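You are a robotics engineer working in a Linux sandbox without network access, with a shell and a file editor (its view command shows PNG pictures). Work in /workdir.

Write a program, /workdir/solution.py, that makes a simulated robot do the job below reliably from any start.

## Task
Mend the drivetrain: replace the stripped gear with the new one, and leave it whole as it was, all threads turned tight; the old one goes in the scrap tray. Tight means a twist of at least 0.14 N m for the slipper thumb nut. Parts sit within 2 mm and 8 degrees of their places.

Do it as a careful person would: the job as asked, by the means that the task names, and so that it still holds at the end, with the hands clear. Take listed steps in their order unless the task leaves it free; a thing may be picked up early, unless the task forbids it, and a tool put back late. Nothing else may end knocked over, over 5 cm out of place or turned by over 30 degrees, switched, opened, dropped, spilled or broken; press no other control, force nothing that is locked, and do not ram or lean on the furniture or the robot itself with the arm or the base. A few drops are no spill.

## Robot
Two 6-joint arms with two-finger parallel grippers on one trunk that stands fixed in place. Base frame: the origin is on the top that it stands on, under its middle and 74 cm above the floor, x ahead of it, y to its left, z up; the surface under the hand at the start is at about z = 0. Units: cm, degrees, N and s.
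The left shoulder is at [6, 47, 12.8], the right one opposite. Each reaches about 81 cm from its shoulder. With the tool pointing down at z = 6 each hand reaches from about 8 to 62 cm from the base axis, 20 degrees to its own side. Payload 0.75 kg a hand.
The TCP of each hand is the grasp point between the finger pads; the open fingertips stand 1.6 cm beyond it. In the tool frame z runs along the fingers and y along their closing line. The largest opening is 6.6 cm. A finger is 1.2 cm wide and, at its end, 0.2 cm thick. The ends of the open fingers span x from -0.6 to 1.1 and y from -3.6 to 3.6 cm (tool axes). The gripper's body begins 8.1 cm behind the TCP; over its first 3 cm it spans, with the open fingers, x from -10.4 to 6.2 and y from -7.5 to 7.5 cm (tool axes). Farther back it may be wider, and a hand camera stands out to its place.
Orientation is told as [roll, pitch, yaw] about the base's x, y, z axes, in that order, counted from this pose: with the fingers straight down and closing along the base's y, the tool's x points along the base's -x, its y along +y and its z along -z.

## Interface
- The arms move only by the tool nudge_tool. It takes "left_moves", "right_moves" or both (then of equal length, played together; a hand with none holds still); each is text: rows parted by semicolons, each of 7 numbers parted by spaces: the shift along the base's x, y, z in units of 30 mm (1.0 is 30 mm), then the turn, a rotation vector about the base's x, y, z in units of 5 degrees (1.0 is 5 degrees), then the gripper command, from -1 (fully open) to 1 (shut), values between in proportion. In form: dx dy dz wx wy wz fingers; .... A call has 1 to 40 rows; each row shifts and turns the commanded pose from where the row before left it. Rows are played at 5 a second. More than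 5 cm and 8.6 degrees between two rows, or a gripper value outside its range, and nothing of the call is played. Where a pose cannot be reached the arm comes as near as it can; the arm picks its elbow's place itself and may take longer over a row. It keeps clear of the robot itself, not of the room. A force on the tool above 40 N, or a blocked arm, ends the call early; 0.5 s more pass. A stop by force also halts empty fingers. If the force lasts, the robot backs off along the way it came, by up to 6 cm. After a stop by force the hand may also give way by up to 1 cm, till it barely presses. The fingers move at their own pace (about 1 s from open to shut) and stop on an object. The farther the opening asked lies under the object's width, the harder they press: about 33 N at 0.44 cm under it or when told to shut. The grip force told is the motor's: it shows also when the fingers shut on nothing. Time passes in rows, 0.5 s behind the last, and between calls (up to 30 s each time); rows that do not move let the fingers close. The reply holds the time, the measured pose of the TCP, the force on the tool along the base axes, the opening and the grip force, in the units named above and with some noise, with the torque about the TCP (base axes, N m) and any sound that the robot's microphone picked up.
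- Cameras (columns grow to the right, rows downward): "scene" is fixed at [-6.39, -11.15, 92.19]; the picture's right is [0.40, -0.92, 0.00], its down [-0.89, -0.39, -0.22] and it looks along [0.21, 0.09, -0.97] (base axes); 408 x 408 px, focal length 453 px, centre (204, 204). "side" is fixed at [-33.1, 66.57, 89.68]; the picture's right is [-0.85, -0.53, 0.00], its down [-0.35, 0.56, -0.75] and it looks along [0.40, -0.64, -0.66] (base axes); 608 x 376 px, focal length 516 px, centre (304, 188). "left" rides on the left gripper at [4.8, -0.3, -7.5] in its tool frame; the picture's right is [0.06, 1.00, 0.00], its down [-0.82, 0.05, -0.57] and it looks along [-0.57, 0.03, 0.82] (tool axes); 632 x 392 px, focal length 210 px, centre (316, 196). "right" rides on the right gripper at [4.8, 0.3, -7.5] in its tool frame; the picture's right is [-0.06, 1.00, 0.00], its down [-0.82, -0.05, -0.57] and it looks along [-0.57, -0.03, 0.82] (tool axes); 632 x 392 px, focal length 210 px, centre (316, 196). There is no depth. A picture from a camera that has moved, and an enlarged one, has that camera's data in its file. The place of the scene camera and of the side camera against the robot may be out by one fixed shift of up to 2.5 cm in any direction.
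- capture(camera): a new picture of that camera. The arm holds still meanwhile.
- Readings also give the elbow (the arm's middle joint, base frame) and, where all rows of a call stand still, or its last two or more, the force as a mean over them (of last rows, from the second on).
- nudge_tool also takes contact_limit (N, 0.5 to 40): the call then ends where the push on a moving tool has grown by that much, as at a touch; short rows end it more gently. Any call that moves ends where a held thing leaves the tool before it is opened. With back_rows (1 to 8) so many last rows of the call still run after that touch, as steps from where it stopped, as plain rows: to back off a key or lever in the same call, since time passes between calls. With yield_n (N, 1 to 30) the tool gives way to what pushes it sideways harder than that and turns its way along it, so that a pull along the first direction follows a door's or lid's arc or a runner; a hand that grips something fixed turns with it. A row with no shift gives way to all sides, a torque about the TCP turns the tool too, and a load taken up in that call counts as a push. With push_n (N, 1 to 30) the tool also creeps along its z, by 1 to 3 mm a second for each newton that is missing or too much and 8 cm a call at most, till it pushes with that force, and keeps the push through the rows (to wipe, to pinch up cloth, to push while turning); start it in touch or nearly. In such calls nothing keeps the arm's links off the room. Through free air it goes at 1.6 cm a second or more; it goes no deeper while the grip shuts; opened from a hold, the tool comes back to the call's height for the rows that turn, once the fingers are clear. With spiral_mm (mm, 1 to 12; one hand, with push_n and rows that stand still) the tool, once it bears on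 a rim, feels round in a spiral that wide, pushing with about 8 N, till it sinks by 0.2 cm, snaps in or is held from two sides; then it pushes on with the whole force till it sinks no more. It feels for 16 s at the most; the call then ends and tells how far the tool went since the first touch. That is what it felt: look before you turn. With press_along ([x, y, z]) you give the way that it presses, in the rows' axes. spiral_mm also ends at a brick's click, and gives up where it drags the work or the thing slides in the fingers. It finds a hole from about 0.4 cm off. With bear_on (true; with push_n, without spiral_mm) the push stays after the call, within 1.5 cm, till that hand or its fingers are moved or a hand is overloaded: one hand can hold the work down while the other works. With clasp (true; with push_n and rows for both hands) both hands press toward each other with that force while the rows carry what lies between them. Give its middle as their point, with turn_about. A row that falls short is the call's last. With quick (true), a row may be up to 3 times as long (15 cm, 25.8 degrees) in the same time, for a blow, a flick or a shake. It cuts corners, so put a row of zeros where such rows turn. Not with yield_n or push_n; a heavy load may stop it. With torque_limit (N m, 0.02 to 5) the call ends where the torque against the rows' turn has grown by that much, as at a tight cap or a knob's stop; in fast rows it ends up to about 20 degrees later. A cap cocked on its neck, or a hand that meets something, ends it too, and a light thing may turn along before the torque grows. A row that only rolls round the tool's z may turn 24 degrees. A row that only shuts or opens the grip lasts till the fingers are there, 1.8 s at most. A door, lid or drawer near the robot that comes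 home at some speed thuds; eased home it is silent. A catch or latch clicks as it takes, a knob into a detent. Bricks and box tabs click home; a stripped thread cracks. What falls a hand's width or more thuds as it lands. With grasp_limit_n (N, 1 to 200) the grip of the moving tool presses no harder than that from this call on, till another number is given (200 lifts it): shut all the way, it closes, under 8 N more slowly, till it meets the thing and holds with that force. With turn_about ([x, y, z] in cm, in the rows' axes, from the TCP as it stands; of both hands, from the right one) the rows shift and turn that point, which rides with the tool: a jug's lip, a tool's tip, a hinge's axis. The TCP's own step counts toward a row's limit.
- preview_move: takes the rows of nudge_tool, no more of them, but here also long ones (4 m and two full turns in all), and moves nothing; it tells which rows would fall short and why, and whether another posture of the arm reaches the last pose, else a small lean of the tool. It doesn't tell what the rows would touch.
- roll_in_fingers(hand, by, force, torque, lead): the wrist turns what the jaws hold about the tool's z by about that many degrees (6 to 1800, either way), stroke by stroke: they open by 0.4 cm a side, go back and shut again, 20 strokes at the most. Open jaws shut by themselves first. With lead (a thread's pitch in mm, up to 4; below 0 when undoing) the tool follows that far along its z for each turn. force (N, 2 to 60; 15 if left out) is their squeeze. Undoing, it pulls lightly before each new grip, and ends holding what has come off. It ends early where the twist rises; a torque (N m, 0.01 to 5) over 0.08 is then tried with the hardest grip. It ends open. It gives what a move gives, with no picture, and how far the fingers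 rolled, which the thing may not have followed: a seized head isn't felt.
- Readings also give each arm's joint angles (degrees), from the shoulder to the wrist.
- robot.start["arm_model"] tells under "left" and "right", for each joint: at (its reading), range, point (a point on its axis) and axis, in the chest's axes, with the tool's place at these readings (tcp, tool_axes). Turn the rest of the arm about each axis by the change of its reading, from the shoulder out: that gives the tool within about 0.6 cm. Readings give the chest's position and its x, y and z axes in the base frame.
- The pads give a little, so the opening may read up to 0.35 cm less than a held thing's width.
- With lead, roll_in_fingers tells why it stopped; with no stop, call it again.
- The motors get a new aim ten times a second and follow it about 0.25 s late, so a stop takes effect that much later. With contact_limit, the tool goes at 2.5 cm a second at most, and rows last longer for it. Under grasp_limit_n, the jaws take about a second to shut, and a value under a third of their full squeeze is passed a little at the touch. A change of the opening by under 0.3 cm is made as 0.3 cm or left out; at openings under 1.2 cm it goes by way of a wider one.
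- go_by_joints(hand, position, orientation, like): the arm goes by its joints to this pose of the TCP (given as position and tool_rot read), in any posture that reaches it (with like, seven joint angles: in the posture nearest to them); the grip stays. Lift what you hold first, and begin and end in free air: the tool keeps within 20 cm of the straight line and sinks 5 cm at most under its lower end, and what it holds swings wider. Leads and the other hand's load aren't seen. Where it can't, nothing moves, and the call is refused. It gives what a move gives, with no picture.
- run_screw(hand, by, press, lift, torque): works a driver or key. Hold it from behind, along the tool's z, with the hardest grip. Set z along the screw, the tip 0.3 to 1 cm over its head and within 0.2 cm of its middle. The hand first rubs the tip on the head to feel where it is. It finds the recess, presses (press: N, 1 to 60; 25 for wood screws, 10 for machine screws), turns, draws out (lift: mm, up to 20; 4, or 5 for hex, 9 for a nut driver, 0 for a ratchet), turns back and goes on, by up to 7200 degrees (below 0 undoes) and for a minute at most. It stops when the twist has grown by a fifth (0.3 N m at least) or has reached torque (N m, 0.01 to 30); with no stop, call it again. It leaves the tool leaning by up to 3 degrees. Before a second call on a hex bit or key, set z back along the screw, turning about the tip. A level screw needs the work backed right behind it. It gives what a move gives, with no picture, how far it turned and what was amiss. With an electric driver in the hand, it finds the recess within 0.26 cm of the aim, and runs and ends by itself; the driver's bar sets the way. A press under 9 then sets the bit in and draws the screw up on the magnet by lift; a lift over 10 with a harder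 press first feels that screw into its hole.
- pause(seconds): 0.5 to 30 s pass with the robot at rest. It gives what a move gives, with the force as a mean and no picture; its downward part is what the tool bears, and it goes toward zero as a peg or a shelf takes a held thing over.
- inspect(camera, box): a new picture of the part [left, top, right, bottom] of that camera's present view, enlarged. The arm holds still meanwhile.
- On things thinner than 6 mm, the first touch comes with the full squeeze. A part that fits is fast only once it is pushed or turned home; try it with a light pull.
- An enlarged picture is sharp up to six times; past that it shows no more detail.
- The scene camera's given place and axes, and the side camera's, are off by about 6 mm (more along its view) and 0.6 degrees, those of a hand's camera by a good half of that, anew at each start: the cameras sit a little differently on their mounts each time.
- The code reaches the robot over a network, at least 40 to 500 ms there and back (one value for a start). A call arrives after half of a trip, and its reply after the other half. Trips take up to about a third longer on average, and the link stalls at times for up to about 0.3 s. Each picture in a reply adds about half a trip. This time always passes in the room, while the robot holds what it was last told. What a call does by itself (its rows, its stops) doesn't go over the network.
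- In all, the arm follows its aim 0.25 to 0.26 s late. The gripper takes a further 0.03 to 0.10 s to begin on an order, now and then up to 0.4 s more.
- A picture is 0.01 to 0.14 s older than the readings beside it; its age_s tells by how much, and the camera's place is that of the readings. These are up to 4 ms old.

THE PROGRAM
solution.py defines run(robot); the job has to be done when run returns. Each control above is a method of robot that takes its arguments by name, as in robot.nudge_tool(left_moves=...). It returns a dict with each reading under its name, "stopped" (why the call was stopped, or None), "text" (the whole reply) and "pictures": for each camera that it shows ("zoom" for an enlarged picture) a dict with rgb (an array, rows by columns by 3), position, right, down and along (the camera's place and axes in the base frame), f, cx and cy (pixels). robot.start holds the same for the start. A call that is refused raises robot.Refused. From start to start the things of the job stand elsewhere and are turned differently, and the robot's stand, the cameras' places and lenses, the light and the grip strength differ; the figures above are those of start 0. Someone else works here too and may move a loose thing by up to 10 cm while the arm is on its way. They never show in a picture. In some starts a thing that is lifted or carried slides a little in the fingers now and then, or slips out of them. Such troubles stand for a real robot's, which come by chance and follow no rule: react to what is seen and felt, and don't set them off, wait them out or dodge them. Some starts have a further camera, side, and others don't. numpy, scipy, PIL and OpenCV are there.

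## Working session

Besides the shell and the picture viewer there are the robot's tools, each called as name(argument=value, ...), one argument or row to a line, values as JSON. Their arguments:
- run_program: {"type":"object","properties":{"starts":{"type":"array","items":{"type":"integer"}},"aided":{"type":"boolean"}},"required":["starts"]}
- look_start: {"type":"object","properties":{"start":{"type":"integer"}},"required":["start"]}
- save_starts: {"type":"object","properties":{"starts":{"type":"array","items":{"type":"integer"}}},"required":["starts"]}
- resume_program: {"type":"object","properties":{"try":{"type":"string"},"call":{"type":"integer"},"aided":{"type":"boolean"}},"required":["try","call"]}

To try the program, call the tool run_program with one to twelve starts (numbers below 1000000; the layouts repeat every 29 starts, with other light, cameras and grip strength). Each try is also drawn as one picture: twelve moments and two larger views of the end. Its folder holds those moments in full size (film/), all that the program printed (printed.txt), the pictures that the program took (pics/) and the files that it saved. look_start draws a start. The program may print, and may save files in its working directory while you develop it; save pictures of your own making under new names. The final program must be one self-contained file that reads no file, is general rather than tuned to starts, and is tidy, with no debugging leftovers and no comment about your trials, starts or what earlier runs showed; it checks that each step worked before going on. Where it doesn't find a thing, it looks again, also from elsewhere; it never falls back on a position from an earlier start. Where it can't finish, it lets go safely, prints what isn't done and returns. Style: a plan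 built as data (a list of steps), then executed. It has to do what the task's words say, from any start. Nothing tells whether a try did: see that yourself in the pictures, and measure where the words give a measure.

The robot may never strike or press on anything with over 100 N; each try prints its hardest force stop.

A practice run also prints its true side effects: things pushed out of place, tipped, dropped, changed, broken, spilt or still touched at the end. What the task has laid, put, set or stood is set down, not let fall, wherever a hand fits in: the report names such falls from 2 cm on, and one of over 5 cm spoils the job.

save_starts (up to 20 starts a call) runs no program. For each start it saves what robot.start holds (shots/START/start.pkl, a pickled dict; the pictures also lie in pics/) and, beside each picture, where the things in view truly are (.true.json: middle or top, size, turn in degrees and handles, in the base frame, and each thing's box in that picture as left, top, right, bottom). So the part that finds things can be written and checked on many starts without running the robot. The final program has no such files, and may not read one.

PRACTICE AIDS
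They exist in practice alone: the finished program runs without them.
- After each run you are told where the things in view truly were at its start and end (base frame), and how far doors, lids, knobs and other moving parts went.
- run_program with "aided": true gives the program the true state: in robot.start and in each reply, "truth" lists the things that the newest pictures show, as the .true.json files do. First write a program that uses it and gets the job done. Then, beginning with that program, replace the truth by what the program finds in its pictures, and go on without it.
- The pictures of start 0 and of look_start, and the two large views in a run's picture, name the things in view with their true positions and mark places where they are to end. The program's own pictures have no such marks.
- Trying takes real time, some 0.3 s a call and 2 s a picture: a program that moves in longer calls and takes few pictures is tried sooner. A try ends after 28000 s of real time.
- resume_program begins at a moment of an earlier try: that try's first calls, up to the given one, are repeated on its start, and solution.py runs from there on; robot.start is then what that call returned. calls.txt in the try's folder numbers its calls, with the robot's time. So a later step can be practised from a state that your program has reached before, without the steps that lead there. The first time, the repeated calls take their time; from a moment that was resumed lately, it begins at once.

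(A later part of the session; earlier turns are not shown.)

run_program(
  starts=[4,7,9,17,18,19,20,22,23,24,26,27],
  aided=true,
)

```text
start 4: the program ran to its end; ended at 867 s after 621 calls; force stops 0; side effects: none; picture: runs/035_start4/film.png
truly, at the start (base frame, cm): motor unit middle [15.7, -6.6, 4.5], turned -103.0 degrees; new gear middle [18.0, 17.6, 1.9], turned -87.0 degrees; slipper thumb nut middle [16.1, -5.1, 9.2], turned -103.0 degrees; stripped gear middle [16.1, -5.1, 8.0], turned -103.0 degrees; scrap top [12.4, -25.8, 0.4], turned -95.0 degrees; leaflet middle [43.1, -0.6, 13.3], turned -106.0 degrees; spares board middle [15.5, 17.4, 1.0], turned -87.0 degrees; scrap tray middle [12.4, -25.8, 1.4], turned -95.0 degrees; orange phase lead middle [40.4, -45.9, 1.0]; second lead board middle [42.8, -45.9, 0.4], turned -90.0 degrees; orange bullet plug middle [49.6, -43.7, 1.3], turned -90.0 degrees; blue phase lead middle [40.4, 41.7, 1.0]; blue bullet plug middle [49.5, 39.5, 1.3], turned -90.0 degrees
truly, at the end (base frame, cm): motor unit middle [15.7, -7.0, 4.5], turned -104.0 degrees; new gear middle [16.1, -5.4, 8.0], turned -104.0 degrees; slipper thumb nut middle [16.1, -5.5, 9.2], turned -18.0 degrees; stripped gear middle [12.1, -25.9, 0.9], turned -61.0 degrees; scrap top [12.4, -25.8, 0.4], turned -95.0 degrees; scrap tray middle [12.4, -25.8, 1.4], turned -95.0 degrees; spares board middle [15.6, 17.4, 1.0], turned -88.0 degrees; blue phase lead middle [40.4, 41.7, 1.0]; orange phase lead middle [40.4, -45.9, 1.0]; first lead board middle [42.8, 46.2, 0.4], turned -90.0 degrees; yellow phase lead middle [40.3, 50.7, 1.0]; second lead board middle [42.8, -45.9, 0.4], turned -90.0 degrees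; blue bullet plug middle [49.5, 39.5, 1.3], turned -90.0 degrees; blue bullet plug middle [49.5, 43.9, 1.3], turned -90.0 degrees; orange bullet plug middle [49.6, -43.7, 1.3], turned -90.0 degrees; yellow bullet plug middle [49.5, 48.5, 1.3], turned -90.0 degrees
......................................................................................................................................................................................................................................................................................................................................................................................................................................................................................................................................................................................................................................................................................................................................................................................................................................................................................................................................................................................................................................................................................................................................................................................................................................................................................................................................................................................................................................................................................................................................................................................................................................................................................................................................................................................................................................................................................................................................................................................................................................................................................................................................................................................................................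.............................................................................................................................................................................................................................................................................................................................................................................

start 7: the program ran to its end; ended at 833 s after 515 calls; force stops 0; side effects: none; picture: runs/035_start7/film.png
truly, at the start (base frame, cm): motor unit middle [16.7, -7.6, 4.5], turned -91.0 degrees; new gear middle [10.1, 15.6, 1.9], turned -102.0 degrees; slipper thumb nut middle [16.7, -6.0, 9.2], turned -91.0 degrees; stripped gear middle [16.7, -6.0, 8.0], turned -91.0 degrees; scrap top [10.5, -28.1, 0.4], turned -81.0 degrees; yellow bullet plug middle [44.5, 47.9, 1.3], turned -90.0 degrees; yellow phase lead middle [35.3, 45.7, 1.0]; yellow bullet plug middle [44.5, 43.5, 1.3], turned -90.0 degrees; first lead board middle [37.8, 41.2, 0.4], turned -90.0 degrees; blue bullet plug middle [44.5, 38.9, 1.3], turned -90.0 degrees; blue phase lead middle [35.4, 36.7, 1.0]; blue bullet plug middle [44.5, 34.5, 1.3], turned -90.0 degrees; leaflet middle [38.7, -5.5, 13.3], turned -86.0 degrees; scrap tray middle [10.5, -28.1, 1.4], turned -81.0 degrees; orange phase lead middle [35.3, -50.9, 1.0]; orange bullet plug middle [44.5, -48.7, 1.3], turned -90.0 degrees
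truly, at the end (base frame, cm): motor unit middle [16.8, -7.7, 4.5], turned -91.0 degrees; new gear middle [16.8, -6.1, 8.0], turned -90.0 degrees; slipper thumb nut middle [16.8, -6.1, 9.2], turned -50.0 degrees; stripped gear middle [9.3, -28.8, 0.9], turned -2.0 degrees; scrap top [10.4, -28.6, 0.4], turned -81.0 degrees; scrap tray middle [10.4, -28.6, 1.4], turned -81.0 degrees; blue phase lead middle [35.4, 36.7, 1.0]; yellow phase lead middle [35.3, 45.7, 1.0]; first lead board middle [37.8, 41.2, 0.4], turned -90.0 degrees; spares board middle [7.7, 16.2, 1.0], turned -102.0 degrees; blue bullet plug middle [44.5, 34.5, 1.3], turned -90.0 degrees; orange phase lead middle [35.3, -50.9, 1.0]; blue bullet plug middle [44.5, 38.9, 1.3], turned -90.0 degrees; yellow bullet plug middle [44.5, 43.5, 1.3], turned -90.0 degrees; second lead board middle [37.8, -50.9, 0.4], turned -90.0 degrees; leaflet middle [38.7, -5.5, 13.3], turned -86.0 degrees
........................................................................................................................................................................................................................................................................................................................................................................................................................................................................................................................................................................................................................................................................................................................................................................................................................................................................................................................................................................................................................................................................................................................................................................................................................................................................................................................................................................................................................................................................................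...........................................................................................................................................................................................................................................................................................................................................................................................................................................................................................................................................................................................................................................................................................................................................................................................................................................................................................................................................................................................................................................................................................................

start 9: the program ran to its end; ended at 783 s after 553 calls; force stops 0; side effects: none; picture: runs/035_start9/film.png
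truly, at the start (base frame, cm): motor unit middle [19.6, -8.1, 4.5], turned -119.0 degrees; new gear middle [18.0, 16.2, 1.9], turned -82.0 degrees; slipper thumb nut middle [20.4, -6.7, 9.2], turned -119.0 degrees; stripped gear middle [20.4, -6.7, 8.0], turned -119.0 degrees; scrap top [12.7, -27.0, 0.4], turned -111.0 degrees; leaflet middle [42.1, -4.7, 13.3], turned -81.0 degrees; orange bullet plug middle [49.5, -48.7, 1.3], turned -90.0 degrees; orange phase lead middle [40.3, -50.9, 1.0]; second lead board middle [42.8, -50.9, 0.4], turned -90.0 degrees; orange bullet plug middle [49.5, -53.1, 1.3], turned -90.0 degrees; spares board middle [15.5, 15.9, 1.0], turned -82.0 degrees; scrap tray middle [12.7, -27.0, 1.4], turned -111.0 degrees; blue phase lead middle [40.4, 36.7, 1.0]; blue bullet plug middle [49.5, 34.5, 1.3], turned -90.0 degrees
truly, at the end (base frame, cm): motor unit middle [19.6, -8.1, 4.5], turned -119.0 degrees; new gear middle [20.4, -6.6, 8.0], turned -59.0 degrees; slipper thumb nut middle [20.4, -6.7, 9.2], turned 31.0 degrees; stripped gear middle [11.2, -26.9, 0.9], turned -154.0 degrees; scrap top [12.3, -27.4, 0.4], turned -111.0 degrees; scrap tray middle [12.3, -27.4, 1.4], turned -111.0 degrees; spares board middle [15.5, 16.0, 1.0], turned -81.0 degrees; blue phase lead middle [40.4, 36.7, 1.0]; yellow phase lead middle [40.3, 45.7, 1.0]; first lead board middle [42.8, 41.2, 0.4], turned -90.0 degrees; orange phase lead middle [40.3, -50.9, 1.0]; blue bullet plug middle [49.5, 34.5, 1.3], turned -90.0 degrees; blue bullet plug middle [49.5, 38.9, 1.3], turned -90.0 degrees; second lead board middle [42.8, -50.9, 0.4], turned -90.0 degrees; yellow bullet plug middle [49.5, 43.5, 1.3], turned -90.0 degrees; leaflet middle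 [42.1, -4.7, 13.3], turned -81.0 degrees
......................................................................................................................................................................................................................................................................................................................................................................................................................................................................................................................................................................................................................................................................................................................................................................................................................................................................................................................................................................................................................................................................................................................................................................................................................................................................................................................................................................................................................................................................................................................................................................................................................................................................................................................................................................................................................................................................................................................................................................................................................................................................................................................................................................................................................................................................................................................................................................................................................................................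.............................................................................................................................................

start 17: the program ran to its end; ended at 799 s after 592 calls; force stops 0; side effects: none; picture: runs/035_start17/film.png
truly, at the start (base frame, cm): motor unit middle [18.0, 0.8, 4.5], turned -89.0 degrees; new gear middle [17.3, 23.0, 1.9], turned -72.0 degrees; slipper thumb nut middle [18.0, 2.4, 9.2], turned -89.0 degrees; stripped gear middle [18.0, 2.4, 8.0], turned -89.0 degrees; scrap top [15.8, -19.8, 0.4], turned -94.0 degrees; leaflet middle [39.7, -2.0, 13.3], turned -84.0 degrees; scrap tray middle [15.8, -19.8, 1.4], turned -94.0 degrees; spares board middle [14.9, 22.3, 1.0], turned -72.0 degrees; blue phase lead middle [40.4, 41.7, 1.0]; first lead board middle [42.8, 46.2, 0.4], turned -90.0 degrees; blue bullet plug middle [49.5, 43.9, 1.3], turned -90.0 degrees; yellow phase lead middle [40.3, 50.7, 1.0]; yellow bullet plug middle [49.5, 48.5, 1.3], turned -90.0 degrees
truly, at the end (base frame, cm): motor unit middle [18.0, 0.8, 4.5], turned -89.0 degrees; new gear middle [18.0, 2.4, 8.0], turned -22.0 degrees; slipper thumb nut middle [18.0, 2.4, 9.2], turned -82.0 degrees; stripped gear middle [14.8, -20.0, 0.9], turned -54.0 degrees; scrap top [15.5, -20.3, 0.4], turned -94.0 degrees; spares board middle [14.9, 22.3, 1.0], turned -71.0 degrees; scrap tray middle [15.5, -20.3, 1.4], turned -94.0 degrees; blue phase lead middle [40.4, 41.7, 1.0]; orange phase lead middle [40.4, -45.9, 1.0]; second lead board middle [42.8, -45.9, 0.4], turned -90.0 degrees; first lead board middle [42.8, 46.2, 0.4], turned -90.0 degrees; yellow phase lead middle [40.3, 50.7, 1.0]; orange bullet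 plug middle [49.6, -43.7, 1.3], turned -90.0 degrees; blue bullet plug middle [49.5, 39.5, 1.3], turned -90.0 degrees; blue bullet plug middle [49.5, 43.9, 1.3], turned -90.0 degrees; leaflet middle [39.7, -2.0, 13.3], turned -84.0 degrees
...............................................................................................................................................................................................................................................................................................................................................................................................................................................................................................................................................................................................................................................................................................................................................................................................................................................................................................................................................................................................................................................................................................................................................................................................................................................................................................................................................................................................................................................................................................................................................................................................................................................................................................................................................................................................................................................................................................................................................................................................................................................................................................................................................................................................................................................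....................................................................................................................................................................................................................................................................................................................................................

start 18: the program ran to its end; ended at 971 s after 554 calls; force stops 0; side effects: none; picture: runs/035_start18/film.png
truly, at the start (base frame, cm): motor unit middle [18.2, -1.2, 4.5], turned -117.0 degrees; new gear middle [17.7, 23.0, 1.9], turned -84.0 degrees; slipper thumb nut middle [19.0, 0.2, 9.2], turned -117.0 degrees; stripped gear middle [19.0, 0.2, 8.0], turned -117.0 degrees; scrap top [17.0, -24.6, 0.4], turned -75.0 degrees; leaflet middle [41.7, -0.9, 13.3], turned -88.0 degrees; scrap tray middle [17.0, -24.6, 1.4], turned -75.0 degrees; spares board middle [15.2, 22.7, 1.0], turned -84.0 degrees; orange phase lead middle [40.4, -45.9, 1.0]; second lead board middle [42.8, -45.9, 0.4], turned -90.0 degrees; blue phase lead middle [40.4, 41.7, 1.0]; orange bullet plug middle [49.6, -43.7, 1.3], turned -90.0 degrees; orange bullet plug middle [49.6, -48.1, 1.3], turned -90.0 degrees; first lead board middle [42.8, 46.2, 0.4], turned -90.0 degrees
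truly, at the end (base frame, cm): motor unit middle [19.2, -3.8, 4.5], turned -134.0 degrees; new gear middle [20.3, -2.6, 8.0], turned -74.0 degrees; slipper thumb nut middle [20.3, -2.7, 9.2], turned -69.0 degrees; stripped gear middle [16.9, -24.7, 0.9], turned 167.0 degrees; scrap top [17.1, -24.5, 0.4], turned -75.0 degrees; scrap tray middle [17.1, -24.5, 1.4], turned -75.0 degrees; spares board middle [15.2, 22.7, 1.0], turned -84.0 degrees; blue phase lead middle [40.4, 41.7, 1.0]; orange phase lead middle [40.4, -45.9, 1.0]; first lead board middle [42.8, 46.2, 0.4], turned -90.0 degrees; second lead board middle [42.8, -45.9, 0.4], turned -90.0 degrees; orange bullet plug middle [49.6, -43.7, 1.3], turned -90.0 degrees; orange bullet plug middle [49.6, -48.1, 1.3], turned -90.0 degrees; leaflet middle [41.7, -0.9, 13.3], turned -88.0 degrees
..............................................................................................................................................................................................................................................................................................................................................................................................................................................................................................................................................................................................................................................................................................................................................................................................................................................................................................................................................................................................................................................................................................................................................................................................................................................................................................................................................................................................................................................................................................................................................................................................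.....................................................................................................................................................................................................................................................................................................................................................................................................................................................................................................................................................................................................................................................................................................................................................................................................................................................................................................................................................................................................

start 19: the program ran to its end; ended at 851 s after 632 calls; force stops 1, the hardest at 40 N; side effects: none; picture: runs/035_start19/film.png
truly, at the start (base frame, cm): motor unit middle [20.4, 1.1, 4.5], turned -77.0 degrees; new gear middle [17.3, 22.4, 1.9], turned -107.0 degrees; slipper thumb nut middle [20.0, 2.6, 9.2], turned -77.0 degrees; stripped gear middle [20.0, 2.6, 8.0], turned -77.0 degrees; scrap top [14.9, -20.0, 0.4], turned -92.0 degrees; leaflet middle [44.3, -2.8, 13.3], turned -82.0 degrees; spares board middle [14.9, 23.1, 1.0], turned -107.0 degrees; scrap tray middle [14.9, -20.0, 1.4], turned -92.0 degrees; blue phase lead middle [40.4, 41.7, 1.0]; blue bullet plug middle [49.5, 39.5, 1.3], turned -90.0 degrees; first lead board middle [42.8, 46.2, 0.4], turned -90.0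 degrees; blue bullet plug middle [49.5, 43.9, 1.3], turned -90.0 degrees; yellow phase lead middle [40.3, 50.7, 1.0]; yellow bullet plug middle [49.5, 48.5, 1.3], turned -90.0 degrees; orange phase lead middle [40.4, -45.9, 1.0]; orange bullet plug middle [49.6, -43.7, 1.3], turned -90.0 degrees
truly, at the end (base frame, cm): motor unit middle [20.3, 1.0, 4.5], turned -77.0 degrees; new gear middle [19.9, 2.5, 8.0], turned -77.0 degrees; slipper thumb nut middle [20.0, 2.5, 9.2], turned -44.0 degrees; stripped gear middle [14.6, -20.0, 0.9], turned -46.0 degrees; scrap top [14.9, -20.0, 0.4], turned -92.0 degrees; spares board middle [14.9, 23.1, 1.0], turned -106.0 degrees; scrap tray middle [14.9, -20.0, 1.4], turned -92.0 degrees; blue phase lead middle [40.4, 41.7, 1.0]; orange phase lead middle [40.4, -45.9, 1.0]; second lead board middle [42.8, -45.9, 0.4], turned -90.0 degrees; first lead board middle [42.8, 46.2, 0.4], turned -90.0 degrees; yellow phase lead middle [40.3, 50.7, 1.0]; blue bullet plug middle [49.5, 39.5, 1.3], turned -90.0 degrees; orange bullet plug middle [49.6, -43.7, 1.3], turned -90.0 degrees; blue bullet plug middle [49.5, 43.9, 1.3], turned -90.0 degrees; orange bullet plug middle [49.6, -48.1, 1.3], turned -90.0 degrees
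................................................................................................................................................................................................................................................................................................................................................................................................................................................................................................................................................................................................................................................................................................................................................................................................................................................................................................................................................................................................................................................................................................................................................................................................................................................................................................................................................................................................................................................................................................................................................................................................................................................................................................................................................................................................................................................................................................................................................................................................................................................................................................................................................................................................................................................................................................................................................................................................................................................................................................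...................................................................................................

start 20: the program ran to its end; ended at 771 s after 518 calls; force stops 0; side effects: none; picture: runs/035_start20/film.png
truly, at the start (base frame, cm): motor unit middle [16.8, -1.9, 4.5], turned -102.0 degrees; new gear middle [18.0, 19.6, 1.9], turned -88.0 degrees; slipper thumb nut middle [17.2, -0.3, 9.2], turned -102.0 degrees; stripped gear middle [17.2, -0.3, 8.0], turned -102.0 degrees; scrap top [16.0, -23.9, 0.4], turned -95.0 degrees; leaflet middle [40.1, -1.3, 13.3], turned -88.0 degrees; scrap tray middle [16.0, -23.9, 1.4], turned -95.0 degrees; spares board middle [15.5, 19.5, 1.0], turned -88.0 degrees; orange phase lead middle [40.4, -45.9, 1.0]; second lead board middle [42.8, -45.9, 0.4], turned -90.0 degrees; blue phase lead middle [40.4, 41.7, 1.0]; blue bullet plug middle [49.5, 39.5, 1.3], turned -90.0 degrees; blue bullet plug middle [49.5, 43.9, 1.3], turned -90.0 degrees; first lead board middle [42.8, 46.2, 0.4], turned -90.0 degrees
truly, at the end (base frame, cm): motor unit middle [17.0, -2.3, 4.5], turned -105.0 degrees; new gear middle [17.4, -0.7, 8.0], turned -45.0 degrees; slipper thumb nut middle [17.4, -0.8, 9.2], turned -60.0 degrees; stripped gear middle [15.5, -24.0, 0.9], turned -169.0 degrees; scrap top [15.9, -24.0, 0.4], turned -95.0 degrees; scrap tray middle [15.9, -24.0, 1.4], turned -95.0 degrees; spares board middle [15.4, 19.6, 1.0], turned -88.0 degrees; blue phase lead middle [40.4, 41.7, 1.0]; first lead board middle [42.8, 46.2, 0.4], turned -90.0 degrees; second lead board middle [42.8, -45.9, 0.4], turned -90.0 degrees; yellow phase lead middle [40.3, 50.7, 1.0]; blue bullet plug middle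 [49.5, 39.5, 1.3], turned -90.0 degrees; blue bullet plug middle [49.5, 43.9, 1.3], turned -90.0 degrees; orange bullet plug middle [49.6, -43.7, 1.3], turned -90.0 degrees; leaflet middle [40.1, -1.3, 13.3], turned -88.0 degrees; yellow bullet plug middle [49.5, 48.5, 1.3], turned -90.0 degrees
......................................................................................................................................................................................................................................................................................................................................................................................................................................................................................................................................................................................................................................................................................................................................................................................................................................................................................................................................................................................................................................................................................................................................................................................................................................................................................................................................................................................................................................................................................................................................................................................................................................................................................................................................................................................................................................................................................................................................................................................................................................................................................................................................................................................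.............................................................................................................................................................................................................................................................................................................................................................................................................

start 22: the program ran to its end; ended at 776 s after 548 calls; force stops 0; side effects: none; picture: runs/035_start22/film.png
truly, at the start (base frame, cm): motor unit middle [18.1, -2.5, 4.5], turned -134.0 degrees; new gear middle [16.9, 19.1, 1.9], turned -104.0 degrees; slipper thumb nut middle [19.3, -1.4, 9.2], turned -134.0 degrees; stripped gear middle [19.3, -1.4, 8.0], turned -134.0 degrees; scrap top [16.2, -26.4, 0.4], turned -67.0 degrees; leaflet middle [39.9, -2.8, 13.3], turned -91.0 degrees; scrap tray middle [16.2, -26.4, 1.4], turned -67.0 degrees; spares board middle [14.5, 19.8, 1.0], turned -104.0 degrees; orange phase lead middle [40.3, -45.9, 1.0]; second lead board middle [42.8, -45.9, 0.4], turned -90.0 degrees; orange bullet plug middle [49.5, -43.7, 1.3], turned -90.0 degrees; orange bullet plug middle [49.5, -48.1, 1.3], turned -90.0 degrees; blue phase lead middle [40.4, 41.7, 1.0]; blue bullet plug middle [49.5, 39.5, 1.3], turned -90.0 degrees; blue bullet plug middle [49.5, 43.9, 1.3], turned -90.0 degrees; first lead board middle [42.8, 46.2, 0.4], turned -90.0 degrees
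truly, at the end (base frame, cm): motor unit middle [19.2, -2.6, 4.5], turned -126.0 degrees; new gear middle [20.1, -1.3, 8.0], turned -127.0 degrees; slipper thumb nut middle [20.1, -1.3, 9.2], turned -25.0 degrees; stripped gear middle [16.0, -26.9, 0.9], turned 166.0 degrees; scrap top [16.0, -26.9, 0.4], turned -67.0 degrees; scrap tray middle [16.0, -26.9, 1.4], turned -67.0 degrees; spares board middle [14.5, 19.8, 1.0], turned -104.0 degrees; blue phase lead middle [40.4, 41.7, 1.0]; orange phase lead middle [40.3, -45.9, 1.0]; second lead board middle [42.8, -45.9, 0.4], turned -90.0 degrees; first lead board middle [42.8, 46.2, 0.4], turned -90.0 degrees; yellow phase lead middle [40.3, 50.7, 1.0]; blue bullet plug middle [49.5, 39.5, 1.3], turned -90.0 degrees; blue bullet plug middle [49.5, 43.9, 1.3], turned -90.0 degrees; orange bullet plug middle [49.5, -43.7, 1.3], turned -90.0 degrees; leaflet middle [39.9, -2.8, 13.3], turned -91.0 degrees
..................................................................................................................................................................................................................................................................................................................................................................................................................................................................................................................................................................................................................................................................................................................................................................................................................................................................................................................................................................................................................................................................................................................................................................................................................................................................................................................................................................................................................................................................................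.................................................................................................................................................................................................................................................................................................................................................................................................................................................................................................................................................................................................................................................................................................................................................................................................................................................................................................................................................................................................................................................................................................................

start 23: the program ran to its end; ended at 862 s after 565 calls; force stops 0; side effects: none; picture: runs/035_start23/film.png
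truly, at the start (base frame, cm): motor unit middle [19.8, -1.2, 4.5], turned -126.0 degrees; new gear middle [14.9, 21.3, 1.9], turned -86.0 degrees; slipper thumb nut middle [20.7, 0.1, 9.2], turned -126.0 degrees; stripped gear middle [20.7, 0.1, 8.0], turned -126.0 degrees; scrap top [16.2, -25.0, 0.4], turned -100.0 degrees; leaflet middle [43.7, -0.3, 13.3], turned -96.0 degrees; scrap tray middle [16.2, -25.0, 1.4], turned -100.0 degrees; spares board middle [12.4, 21.1, 1.0], turned -86.0 degrees; blue phase lead middle [40.4, 41.7, 1.0]; orange phase lead middle [40.4, -45.9, 1.0]; second lead board middle [42.8, -45.9, 0.4], turned -90.0 degrees; orange bullet plug middle [49.6, -43.7, 1.3], turned -90.0 degrees; first lead board middle [42.8, 46.2, 0.4], turned -90.0 degrees; blue bullet plug middle [49.5, 43.9, 1.3], turned -90.0 degrees; orange bullet plug middle [49.6, -48.1, 1.3], turned -90.0 degrees; yellow phase lead middle [40.3, 50.7, 1.0]
truly, at the end (base frame, cm): motor unit middle [19.8, -1.2, 4.5], turned -126.0 degrees; new gear middle [20.7, 0.1, 8.0], turned -67.0 degrees; slipper thumb nut middle [20.7, 0.1, 9.2], turned -78.0 degrees; stripped gear middle [16.2, -25.2, 0.9], turned 162.0 degrees; scrap top [16.2, -25.0, 0.4], turned -100.0 degrees; scrap tray middle [16.2, -25.0, 1.4], turned -100.0 degrees; spares board middle [12.4, 21.1, 1.0], turned -86.0 degrees; blue phase lead middle [40.4, 41.7, 1.0]; orange phase lead middle [40.4, -45.9, 1.0]; first lead board middle [42.8, 46.2, 0.4], turned -90.0 degrees; second lead board middle [42.8, -45.9, 0.4], turned -90.0 degrees; blue bullet plug middle [49.5, 39.5, 1.3], turned -90.0 degrees; orange bullet plug middle [49.6, -43.7, 1.3], turned -90.0 degrees; orange bullet plug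 middle [49.6, -48.1, 1.3], turned -90.0 degrees; leaflet middle [43.7, -0.3, 13.3], turned -96.0 degrees
......................................................................................................................................................................................................................................................................................................................................................................................................................................................................................................................................................................................................................................................................................................................................................................................................................................................................................................................................................................................................................................................................................................................................................................................................................................................................................................................................................................................................................................................................................................................................................................................................................................................................................................................................................................................................................................................................................................................................................................................................................................................................................................................................................................................................................................................................................................................................................................................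.............................................................................................................................................................................................................

start 24: the program ran to its end; ended at 789 s after 552 calls; force stops 0; side effects: none; picture: runs/035_start24/film.png
truly, at the start (base frame, cm): motor unit middle [19.3, 0.6, 4.5], turned -127.0 degrees; new gear middle [16.0, 19.3, 1.9], turned -89.0 degrees; slipper thumb nut middle [20.2, 1.8, 9.2], turned -127.0 degrees; stripped gear middle [20.2, 1.8, 8.0], turned -127.0 degrees; scrap top [12.3, -25.7, 0.4], turned -121.0 degrees; leaflet middle [44.3, 0.8, 13.3], turned -88.0 degrees; spares board middle [13.5, 19.3, 1.0], turned -89.0 degrees; scrap tray middle [12.3, -25.7, 1.4], turned -121.0 degrees; blue phase lead middle [40.4, 41.7, 1.0]; blue bullet plug middle [49.5, 39.5, 1.3], turned -90.0 degrees; orange phase lead middle [40.4, -45.9, 1.0]; orange bullet plug middle [49.6, -43.7, 1.3], turned -90.0 degrees; second lead board middle [42.8, -45.9, 0.4], turned -90.0 degrees; blue bullet plug middle [49.5, 43.9, 1.3], turned -90.0 degrees; first lead board middle [42.8, 46.2, 0.4], turned -90.0 degrees
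truly, at the end (base frame, cm): motor unit middle [19.3, 0.5, 4.5], turned -127.0 degrees; new gear middle [20.3, 1.8, 8.0], turned -68.0 degrees; slipper thumb nut middle [20.3, 1.8, 9.2], turned -131.0 degrees; stripped gear middle [12.2, -25.7, 0.9], turned 159.0 degrees; scrap top [12.4, -25.4, 0.4], turned -121.0 degrees; scrap tray middle [12.4, -25.4, 1.4], turned -121.0 degrees; spares board middle [13.4, 19.4, 1.0], turned -89.0 degrees; blue phase lead middle [40.4, 41.7, 1.0]; orange phase lead middle [40.4, -45.9, 1.0]; second lead board middle [42.8, -45.9, 0.4], turned -90.0 degrees; first lead board middle [42.8, 46.2, 0.4], turned -90.0 degrees; yellow phase lead middle [40.3, 50.7, 1.0]; blue bullet plug middle [49.5, 39.5, 1.3], turned -90.0 degrees; orange bullet plug middle [49.6, -43.7, 1.3], turned -90.0 degrees; blue bullet plug middle [49.5, 43.9, 1.3], turned -90.0 degrees; orange bullet plug middle [49.6, -48.1, 1.3], turned -90.0 degrees
.........................................................................................................................................................................................................................................................................................................................................................................................................................................................................................................................................................................................................................................................................................................................................................................................................................................................................................................................................................................................................................................................................................................................................................................................................................................................................................................................................................................................................................................................................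..........................................................................................................................................................................................................................................................................................................................................................................................................................................................................................................................................................................................................................................................................................................................................................................................................................................................................................................................................................................................................................................................................................................................

start 26: the program ran to its end; ended at 801 s after 502 calls; force stops 0; side effects: none; picture: runs/035_start26/film.png
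truly, at the start (base frame, cm): motor unit middle [20.7, -6.7, 4.5], turned -62.0 degrees; new gear middle [17.5, 11.7, 1.9], turned -94.0 degrees; slipper thumb nut middle [20.0, -5.3, 9.2], turned -62.0 degrees; stripped gear middle [20.0, -5.3, 8.0], turned -62.0 degrees; scrap top [16.8, -30.6, 0.4], turned -121.0 degrees; leaflet middle [42.6, -5.3, 13.3], turned -89.0 degrees; spares board middle [15.0, 11.9, 1.0], turned -94.0 degrees; scrap tray middle [16.8, -30.6, 1.4], turned -121.0 degrees; blue phase lead middle [40.4, 36.7, 1.0]; orange phase lead middle [40.3, -50.9, 1.0]; second lead board middle [42.8, -50.9, 0.4], turned -90.0 degrees; first lead board middle [42.8, 41.2, 0.4], turned -90.0 degrees; orange bullet plug middle [49.5, -48.7, 1.3], turned -90.0 degrees
truly, at the end (base frame, cm): motor unit middle [20.7, -6.7, 4.5], turned -62.0 degrees; new gear middle [20.0, -5.3, 8.0], turned -55.0 degrees; slipper thumb nut middle [20.0, -5.3, 9.2], turned -58.0 degrees; stripped gear middle [15.6, -30.8, 0.9], turned 10.0 degrees; scrap top [16.6, -30.7, 0.4], turned -121.0 degrees; scrap tray middle [16.6, -30.7, 1.4], turned -121.0 degrees; blue phase lead middle [40.4, 36.7, 1.0]; yellow phase lead middle [40.3, 45.7, 1.0]; spares board middle [15.0, 12.0, 1.0], turned -94.0 degrees; first lead board middle [42.8, 41.2, 0.4], turned -90.0 degrees; orange phase lead middle [40.3, -50.9, 1.0]; yellow bullet plug middle [49.5, 43.5, 1.3], turned -90.0 degrees; second lead board middle [42.8, -50.9, 0.4], turned -90.0 degrees; leaflet middle [42.6, -5.3, 13.3], turned -89.0 degrees; yellow bullet plug middle [49.5, 47.9, 1.3], turned -90.0 degrees; orange bullet plug middle [49.5, -48.7, 1.3], turned -90.0 degrees
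................................................................................................................................................................................................................................................................................................................................................................................................................................................................................................................................................................................................................................................................................................................................................................................................................................................................................................................................................................................................................................................................................................................................................................................................................................................................................................................................................................................................................................................................................................................................................................................................................................................................................................................................................................................................................................................................................................................................................................................................................................................................................................................................................................................................................................................................................................................................................................................................................................................................................................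...................................................................................................

start 27: the program ran to its end; ended at 710 s after 511 calls; force stops 0; side effects: none; picture: runs/035_start27/film.png
truly, at the start (base frame, cm): motor unit middle [18.0, -6.0, 4.5], turned -76.0 degrees; new gear middle [15.4, 22.0, 1.9], turned -66.0 degrees; slipper thumb nut middle [17.6, -4.5, 9.2], turned -76.0 degrees; stripped gear middle [17.6, -4.5, 8.0], turned -76.0 degrees; scrap top [16.2, -23.4, 0.4], turned -84.0 degrees; leaflet middle [43.9, -2.3, 13.3], turned -74.0 degrees; scrap tray middle [16.2, -23.4, 1.4], turned -84.0 degrees; spares board middle [13.1, 21.0, 1.0], turned -66.0 degrees; blue phase lead middle [40.4, 41.7, 1.0]; blue bullet plug middle [49.5, 39.5, 1.3], turned -90.0 degrees; orange phase lead middle [40.4, -45.9, 1.0]; second lead board middle [42.8, -45.9, 0.4], turned -90.0 degrees; orange bullet plug middle [49.6, -43.7, 1.3], turned -90.0 degrees; blue bullet plug middle [49.5, 43.9, 1.3], turned -90.0 degrees; first lead board middle [42.8, 46.2, 0.4], turned -90.0 degrees
truly, at the end (base frame, cm): motor unit middle [18.0, -6.0, 4.5], turned -76.0 degrees; new gear middle [17.6, -4.5, 8.0], turned -16.0 degrees; slipper thumb nut middle [17.6, -4.5, 9.2], turned -28.0 degrees; stripped gear middle [15.9, -23.5, 0.9], turned -24.0 degrees; scrap top [16.3, -23.2, 0.4], turned -84.0 degrees; scrap tray middle [16.3, -23.2, 1.4], turned -84.0 degrees; spares board middle [13.1, 21.0, 1.0], turned -66.0 degrees; blue phase lead middle [40.4, 41.7, 1.0]; orange phase lead middle [40.4, -45.9, 1.0]; first lead board middle [42.8, 46.2, 0.4], turned -90.0 degrees; yellow phase lead middle [40.3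, 50.7, 1.0]; second lead board middle [42.8, -45.9, 0.4], turned -90.0 degrees; blue bullet plug middle [49.5, 39.5, 1.3], turned -90.0 degrees; orange bullet plug middle [49.6, -43.7, 1.3], turned -90.0 degrees; blue bullet plug middle [49.5, 43.9, 1.3], turned -90.0 degrees; orange bullet plug middle [49.6, -48.1, 1.3], turned -90.0 degrees
......................................................................................................................................................................................................................................................................................................................................................................................................................................................................................................................................................................................................................................................................................................................................................................................................................................................................................................................................................................................................................................................................................................................................................................................................................................................................................................................................................................................................................................................................................................................................................................................................................................................................................................................................................................................................................................................................................................................................................................................................................................................................................................................................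.............................................................................................................................................................................................................................................................................................................................................................................................................................................................
```

```bash
cd /workdir; cat > dev/sum.sh <<'E'
#!/bin/bash
# sum.sh run-number: retries, odd events, final torque steps
for d in runs/$1_start*; do echo "--- $d sinks: $(grep -c sank $d/printed.txt)  T: $(grep '^T ' $d/printed.txt | tail -4 | cut -d' ' -f4 | tr '\n' ' ') idle strain: $(grep '^T ' $d/printed.txt | head -n -6 | cut -d' ' -f5 | sort -g | tail -1) nut z: $(grep 'SEEN nut' $d/printed.txt | tail -1 | sed 's/.* \([0-9.]*\) *]/\1/') away: $(grep 'COMES' $d/printed.txt | cut -c14 | tr -d '\n') fails: $(grep -c FAILED $d/printed.txt)"; grep -E "Trying|GAVE|Traceback|Error|NONE|NOT SEEN|Not done|!!" $d/printed.txt | grep -v "left the tool" | cut -c1-170 | head -${2:-14}
done
E
dev/sum.sh 035; grep -E "mot\[|=====" runs/035_start18/printed.txt | sed -E 's/F \[.*gap/gap/; s/sli\[.*//' | cut -c1-150 | head -70
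```

```text
--- runs/035_start17 sinks: 4  T: 0.10 0.18 0.31 0.43  idle strain: 0.00 nut z: 8.502 away: FFFTF fails: 1
--- runs/035_start18 sinks: 4  T: 0.16 0.01 0.18 0.37  idle strain: 0.01 nut z: 8.527 away: FFFTF fails: 4
--- runs/035_start19 sinks: 5  T: 0.13 0.20 0.31  idle strain:  nut z: 8.511 away: FFFTTF fails: 5
  see v065 r nut WIDE NONE tilt [1.2 2.1]
  see v067 r nut WIDE NONE tilt [1.3 2. ]
  !! c417 stopped in row 1 (right hand): the force on the tool passed its limit at 40 N (the readings are from after the stop); the commanded pose is now the measured one
--- runs/035_start20 sinks: 4  T: 0.13 0.21 0.26 0.37  idle strain: 0.00 nut z: 8.483 away: FFFTF fails: 1
  see v058 r nut WIDE NONE tilt [-1.6 -1.8]
--- runs/035_start22 sinks: 6  T: 0.13 0.18 0.26 0.38  idle strain: 0.00 nut z: 8.536 away: FFFTF fails: 2
--- runs/035_start23 sinks: 4  T: 0.14 0.17 0.26 0.30  idle strain: 0.00 nut z: 8.499 away: FFFTF fails: 1
--- runs/035_start24 sinks: 4  T: 0.11 0.14 0.26 0.33  idle strain: 0.00 nut z: 8.508 away: FFTF fails: 1
--- runs/035_start26 sinks: 4  T: 0.04 0.00 0.23 0.30  idle strain: 0.00 nut z: 8.441 away: FFTF fails: 2
--- runs/035_start27 sinks: 4  T: 0.09 0.21 0.29 0.38  idle strain: 0.00 nut z:  away: FFFTF fails: 1
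--- runs/035_start4 sinks: 8  T: 0.17 0.01 0.07 0.30  idle strain: 0.00 nut z: 8.567 away: FFFTF fails: 2
  see v075 r nut WIDE NONE tilt [2.6 0.8]
  see v077 r nut WIDE NONE tilt [2.6 0.6]
--- runs/035_start7 sinks: 4  T: 0.20 0.17 0.12 0.30  idle strain: 0.00 nut z: 8.523 away: FFTF fails: 1
--- runs/035_start9 sinks: 5  T: 0.14 0.18 0.25 0.41  idle strain: 0.00 nut z: 8.523 away: FFFFTF fails: 4
===== seat_cameras c8 t11 mot[18.2, -1.2, 4.5] y-117 t0 
===== survey c15 t21 
c122 t271 rise 2.00 r [19.544 -0.046 11.708] yaw 24.9 lean 19.8 J1 67.3 gap 1.06 mot[18.3, -1.2, 4.5] y-117 t0 
===== unscrew_nut c153 t333 
===== set_nut_aside c172 t358 
===== lift_old_gear c185 t380 
===== scrap_old_gear c205 t405 
===== fit_new_gear c273 t485 
c334 t564 twist -114 r [19.748 -0.772  9.975] yaw -90.9 lean 19.3 J1 71.3 gap 1.98 mot[18.5, -1.6, 4.5] y-121 t0 
===== start_nut c339 t570 
c346 t585 twist -29 r [19.576 -0.959  9.594] yaw -61.1 lean 20.2 J1 66.6 gap 2.13 mot[18.6, -1.8, 4.5] y-122 t0 
c357 t608 gap r [19.723 -1.249  9.718] yaw -90.9 lean 17.0 J1 70.2 gap 4.07 mot[18.6, -1.9, 4.5] y-122 t0
c367 t625 twist -29 r [19.869 -1.358  9.318] yaw -90.4 lean 20.7 J1 70.3 gap 2.13 mot[18.6, -2.1, 4.5] y-123 t0 
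c407 t703 gap r [19.817 -1.564  9.72 ] yaw -90.6 lean 17.2 J1 70.2 gap 4.03 mot[18.6, -2.1, 4.5] y-124 t0 new[19.5, -0.7, 8.0] y-64 t0
c424 t738 gap r [19.793 -1.552  9.737] yaw -90.4 lean 16.8 J1 70.0 gap 4.03 mot[18.7, -2.1, 4.5] y-124 t0 
c431 t752 twist -28 r [19.722 -1.377  9.883] yaw -61.0 lean 20.1 J1 66.3 gap 1.98 mot[18.7, -2.2, 4.5] y-124 t0 
c432 t754 twist -29 r [19.979 -1.568  9.748] yaw -90.5 lean 20.1 J1 69.9 gap 1.98 mot[18.7, -2.3, 4.5] y-124 t0 
c433 t757 gap r [19.888 -1.602  9.717] yaw -90.6 lean 16.8 J1 69.9 gap 4.07 mot[18.7, -2.3, 4.5] y-125 t0 
c441 t771 twist -29 r [19.842 -1.678  9.795] yaw -61.3 lean 20.2 J1 65.8 gap 2.13 mot[18.7, -2.4, 4.5] y-125 t0 
c442 t773 twist -29 r [20.006 -1.893  9.62 ] yaw -90.0 lean 20.2 J1 69.3 gap 2.13 mot[18.8, -2.5, 4.5] y-126 t0 
c443 t776 gap r [19.965 -1.915  9.639] yaw -90.1 lean 17.2 J1 69.3 gap 4.03 mot[18.8, -2.6, 4.5] y-126 t0 
c452 t792 twist -29 r [20.182 -2.075  9.866] yaw -90.3 lean 19.9 J1 69.5 gap 1.98 mot[18.9, -2.8, 4.5] y-128 t0 
c460 t808 twist -28 r [20.031 -2.19   9.753] yaw -61.3 lean 20.4 J1 65.5 gap 2.13 mot[18.9, -2.9, 4.5] y-128 t0 
c461 t810 twist -29 r [20.274 -2.422  9.587] yaw -90.1 lean 20.4 J1 68.9 gap 2.13 mot[19.0, -3.1, 4.5] y-129 t0 
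c470 t827 twist -29 r [20.13  -2.503  9.697] yaw -62.1 lean 20.8 J1 65.0 gap 1.98 mot[19.0, -3.3, 4.5] y-130 t0 
c480 t846 twist -29 r [20.261 -2.743 10.   ] yaw -61.7 lean 19.9 J1 65.1 gap 2.13 mot[19.1, -3.4, 4.5] y-131 t0 
c481 t848 twist -28 r [20.498 -2.99   9.875] yaw -89.9 lean 19.9 J1 68.5 gap 2.13 mot[19.1, -3.6, 4.5] y-132 t0 
c489 t864 twist -28 r [20.366 -3.079  9.771] yaw -61.4 lean 19.9 J1 64.5 gap 1.98 mot[19.2, -3.7, 4.5] y-133 t0 
c490 t866 twist -29 r [20.603 -3.17   9.615] yaw -90.3 lean 19.9 J1 67.9 gap 1.98 mot[19.2, -3.8, 4.5] y-133 t0 
c500 t886 gap r [20.651 -3.453  9.697] yaw -90.0 lean 16.8 J1 68.0 gap 4.03 mot[19.2, -3.8, 4.5] y-134 t0
c504 t894 gap r [20.503 -3.44  10.235] yaw 25.2 lean 19.8 J1 65.2 gap 1.94 mot[19.2, -3.8, 4.5] y-133 t0 
c507 t898 twist -7 r [20.5   -3.394 10.181] yaw 1.9 lean 19.8 J1 63.4 gap 1.94 mot[19.2, -3.8, 4.5] y-134 t0 
===== tighten_nut c552 t965 
===== clear_hands c554 t971 
```

```bash
cd /workdir && awk '/^c45[3-9] |^c46[0-9] |^c47[0-2] /{p=1} /^c473 /{exit} p' runs/035_start18/printed.txt | sed -E 's/sli\[[^]]*\] y-?[0-9]+ t[0-9]+//; s/new\[.*//' | cut -c1-160 | head -30; echo; grep -n "c417 stopped" -B22 -A8 runs/035_start19/printed.txt | cut -c1-200
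```

```text
c453 t794 gap r [20.119 -2.097  9.885] yaw -90.4 lean 16.5 J1 69.5 F [-1. -4. -2.] Mz -0.05 gap 4.07 
c454 t799 twist 115 r [20.165 -2.108 10.57 ] yaw 24.8 lean 19.0 J1 66.2 F [ -7. -15.  -3.] Mz -0.08 gap 4.07 
  see v092 r motor unit [20.06 -2.34  0.53] lean [ 0. -0.] yaw -127.2 share 0.97 177 tilt [ 0.5 -2.1]
   go r [20.4 -2.2 11.2] in 0.15 n 1  [ 0.03  0.04 -0.07  0.17  0.32  0.06]
c457 t802 gap r [19.961 -2.429 10.089] yaw 25.0 lean 20.4 J1 66.0 F [-2. -4.  1.] Mz -0.07 gap 2.13 
  grasp nut [ 0.13  0.04 -0.89] lean [-0. -0.] yaw -152.2 gap 2.13
c458 t804 twist -29 r [19.883 -2.273 10.013] yaw -3.2 lean 20.4 J1 64.2 F [ 9. 21. -2.] Mz 0.1 gap 2.13 
c459 t806 twist -29 r [19.859 -2.126  9.898] yaw -32.9 lean 20.4 J1 63.8 F [10. 24. -6.] Mz 0.11 gap 2.13 
c460 t808 twist -28 r [20.031 -2.19   9.753] yaw -61.3 lean 20.4 J1 65.5 F [ 9. 24. -8.] Mz 0.08 gap 2.13 mot[18.9, -2.9, 4.5] y-128 t0  
c461 t810 twist -29 r [20.274 -2.422  9.587] yaw -90.1 lean 20.4 J1 68.9 F [ 8. 23. -9.] Mz 0.04 gap 2.13 mot[19.0, -3.1, 4.5] y-129 t0  
c462 t812 gap r [20.223 -2.402  9.597] yaw -90.3 lean 16.8 J1 69.0 F [-2. -4. -1.] Mz 0.0 gap 4.03 
c463 t817 twist 115 r [20.431 -2.559 10.401] yaw 24.3 lean 19.2 J1 65.6 F [ -7. -15.  -3.] Mz -0.03 gap 4.03 
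  see v093 r motor unit [20.17 -2.64  0.55] lean [ 0. -0.] yaw -128.7 share 0.97 175 tilt [ 0.4 -2.1]
   go r [20.5 -2.5 11.2] in 0.15 n 2  [ 0.05 -0.06  0.01  0.01 -0.4  -0.15]
c467 t822 gap r [20.028 -2.707 10.062] yaw 25.1 lean 20.8 J1 65.8 F [2. 3. 6.] Mz 0.05 gap 1.98 
  grasp nut [ 0.16  0.   -0.87] lean [-0.  0.] yaw -153.8 gap 1.98
c468 t824 twist -29 r [19.946 -2.526  9.986] yaw -3.6 lean 20.8 J1 63.8 F [ 8. 19.  0.] Mz 0.12 gap 1.98 
c469 t825 twist -29 r [19.932 -2.37   9.864] yaw -31.8 lean 20.8 J1 63.2 F [ 9. 21. -3.] Mz 0.16 gap 1.98 
c470 t827 twist -29 r [20.13  -2.503  9.697] yaw -62.1 lean 20.8 J1 65.0 F [ 9. 26. -7.] Mz 0.03 gap 1.98 mot[19.0, -3.3, 4.5] y-130 t0  
c471 t829 twist -28 r [20.363 -2.6    9.524] yaw -90.3 lean 20.8 J1 68.5 F [10. 23. -8.] Mz 0.02 gap 1.98  
c472 t831 gap r [20.313 -2.559  9.544] yaw -90.2 lean 18.1 J1 68.5 F [-2. -2. -1.] Mz -0.02 gap 4.07 

361-c381 t501 gap r [19.847  3.74  12.417] yaw -90.1 lean 19.0 J1 75.1 F [ 4. 12. -1.] Mz 0.04 gap 1.95 sli[20.2, 2.8, 12.3] y-113 t4
362-  COMES AWAY True undone 6.01
363-c382 t504 twist 85 r [19.742  3.518 13.581] yaw -5.5 lean 19.0 J1 67.9 F [ -5. -16.  -5.] Mz -0.09 gap 1.95 sli[20.3, 2.9, 13.8] y-27 t4
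364-   go r [20.1  3.2 11.4] in 0.12 n 1  [-0.04 -0.08 -0.01  0.2  -0.24 -0.33]
365-  load v084 nut [ 0.17 -0.01 -0.76] lean [0.3 1.5] yaw 31.0 share 1.00 59 gap 1.95 sli[20.3, 2.7, 10.6] y-27 t2
366-  see v085 r motor unit [19.77  3.22 -0.34] lean [ 0. -0.] yaw -76.9 share 1.00 122 tilt [-0.9  2.5]
367-   go r [19.9  3.2 11.5] in 0.12 n 4  [ 0.05  0.1   0.06  0.21  0.51 -0.17]
368-  load v086 nut [ 0.19 -0.   -0.75] lean [ 0.3 -0.2] yaw 31.0 share 1.00 59 gap 1.95 sli[20.0, 2.5, 10.6] y-27 t2
369-  see v087 r motor unit [19.75  3.25 -0.32] lean [ 0. -0.] yaw -76.8 share 1.00 117 tilt [-0.9  2.5]
370-   go r [19.9  3.2 11. ] in 0.048 n 4  [-0.05 -0.01 -0.13  0.34  0.12 -0.02]
371-  load v088 nut [ 0.19 -0.01 -0.74] lean [-0.3 -0.1] yaw 31.0 share 1.00 59 gap 1.95 sli[20.1, 2.7, 10.3] y-27 t2
372-  see v089 r motor unit [19.75  3.23 -0.31] lean [-0.  0.] yaw -76.8 share 1.00 121 tilt [-1.   2.5]
373-   go r [19.9  3.2 11. ] in 0.048 n 2  [-0.01  0.04 -0.11 -0.02  0.05  0.1 ]
374-  load v090 nut [ 0.18 -0.01 -0.75] lean [-0.3 -0.1] yaw 31.0 share 1.00 59 gap 1.95 sli[20.2, 2.6, 10.3] y-27 t2
375-  see v091 r motor unit [19.78  3.2  -0.29] lean [-0.  0.] yaw -76.8 share 0.99 120 tilt [-1.   2.5]
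376-   go r [19.9  3.2 11.1] in 0.048 n 4  [-0.02 -0.02  0.14  0.19  0.01  0.3 ]
377-  load v092 nut [ 0.2  -0.02 -0.75] lean [-0.5 -0.7] yaw 31.0 share 1.00 59 gap 1.95 sli[20.1, 2.6, 10.1] y-27 t2
378-  see v093 r motor unit [19.77  3.22 -0.32] lean [-0.  0.] yaw -76.8 share 1.00 117 tilt [-1.   2.5]
379-   go r [19.9  3.2 11. ] in 0.048 n 6 FAILED [ 0.08 -0.06  0.02 -0.34 -0.29  0.27]
380-  load v094 nut [ 0.18 -0.01 -0.76] lean [0.4 0.4] yaw 31.1 share 1.00 59 gap 1.95 sli[20.0, 2.7, 10.2] y-28 t2
381-  see v095 r motor unit [19.76  3.2  -0.31] lean [-0. -0.] yaw -76.8 share 1.00 112 tilt [-0.9  2.5]
382-c416 t530 step -0.15 r [19.415  3.114  9.717] yaw -5.4 lean 17.8 J1 68.5 F [4. 9. 2.] Mz 0.05 gap 1.95 sli[19.9, 2.5, 9.9] y-27 t2
383:  !! c417 stopped in row 1 (right hand): the force on the tool passed its limit at 40 N (the readings are from after the stop); the commanded pose is now the measured one None []
384-c417 t530 step -0.15 r [19.486  3.065  9.667] yaw -5.5 lean 17.8 J1 68.4 F [-3. -9. -2.] Mz -0.08 gap 1.95 mot[20.3, 1.0, 4.5] y-77 t0 sli[19.9, 2.5, 9.9] y-29 t2 new[20.0, 2.6, 8.0] y-77 t0
385-c417 t530 sank True in 2 r [19.486  3.065  9.667] yaw -5.5 lean 17.8 J1 68.4 F [-3. -9. -2.] Mz -0.08 gap 1.95 
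386-c418 t534 twist -84 r [19.563  3.428  9.841] yaw -90.8 lean 17.8 J1 75.0 F [ 5. 18.  2.] Mz 0.02 gap 1.98 sli[20.0, 2.6, 9.7] y-113 t0 new[19.9, 2.5, 8.0] y-78 t0
387-c419 t534 gap r [19.555  3.405  9.82 ] yaw -90.3 lean 17.8 J1 75.0 F [ 4. 11. -1.] Mz 0.0 gap 2.05 
388-c420 t537 rise 2.00 r [19.575  2.898 10.709] yaw -90.1 lean 17.8 J1 74.9 F [  1.   2. -11.] Mz -0.01 gap 2.03 sli[20.0, 2.6, 9.7] y-114 t0
389-  !! c421 stopped in row 2 (right hand): the held thing left the tool; the commanded pose is now the measured one None []
390-c421 t539 rise 0.70 r [19.451  3.155 12.094] yaw -90.0 lean 17.8 J1 75.1 F [-1. -4. -2.] Mz 0.0 gap 0.0 
391-c422 t540 gap r [19.461  3.155 12.104] yaw -90.0 lean 16.1 J1 75.1 F [-0. -4. -2.] Mz -0.01 gap 4.0 
```

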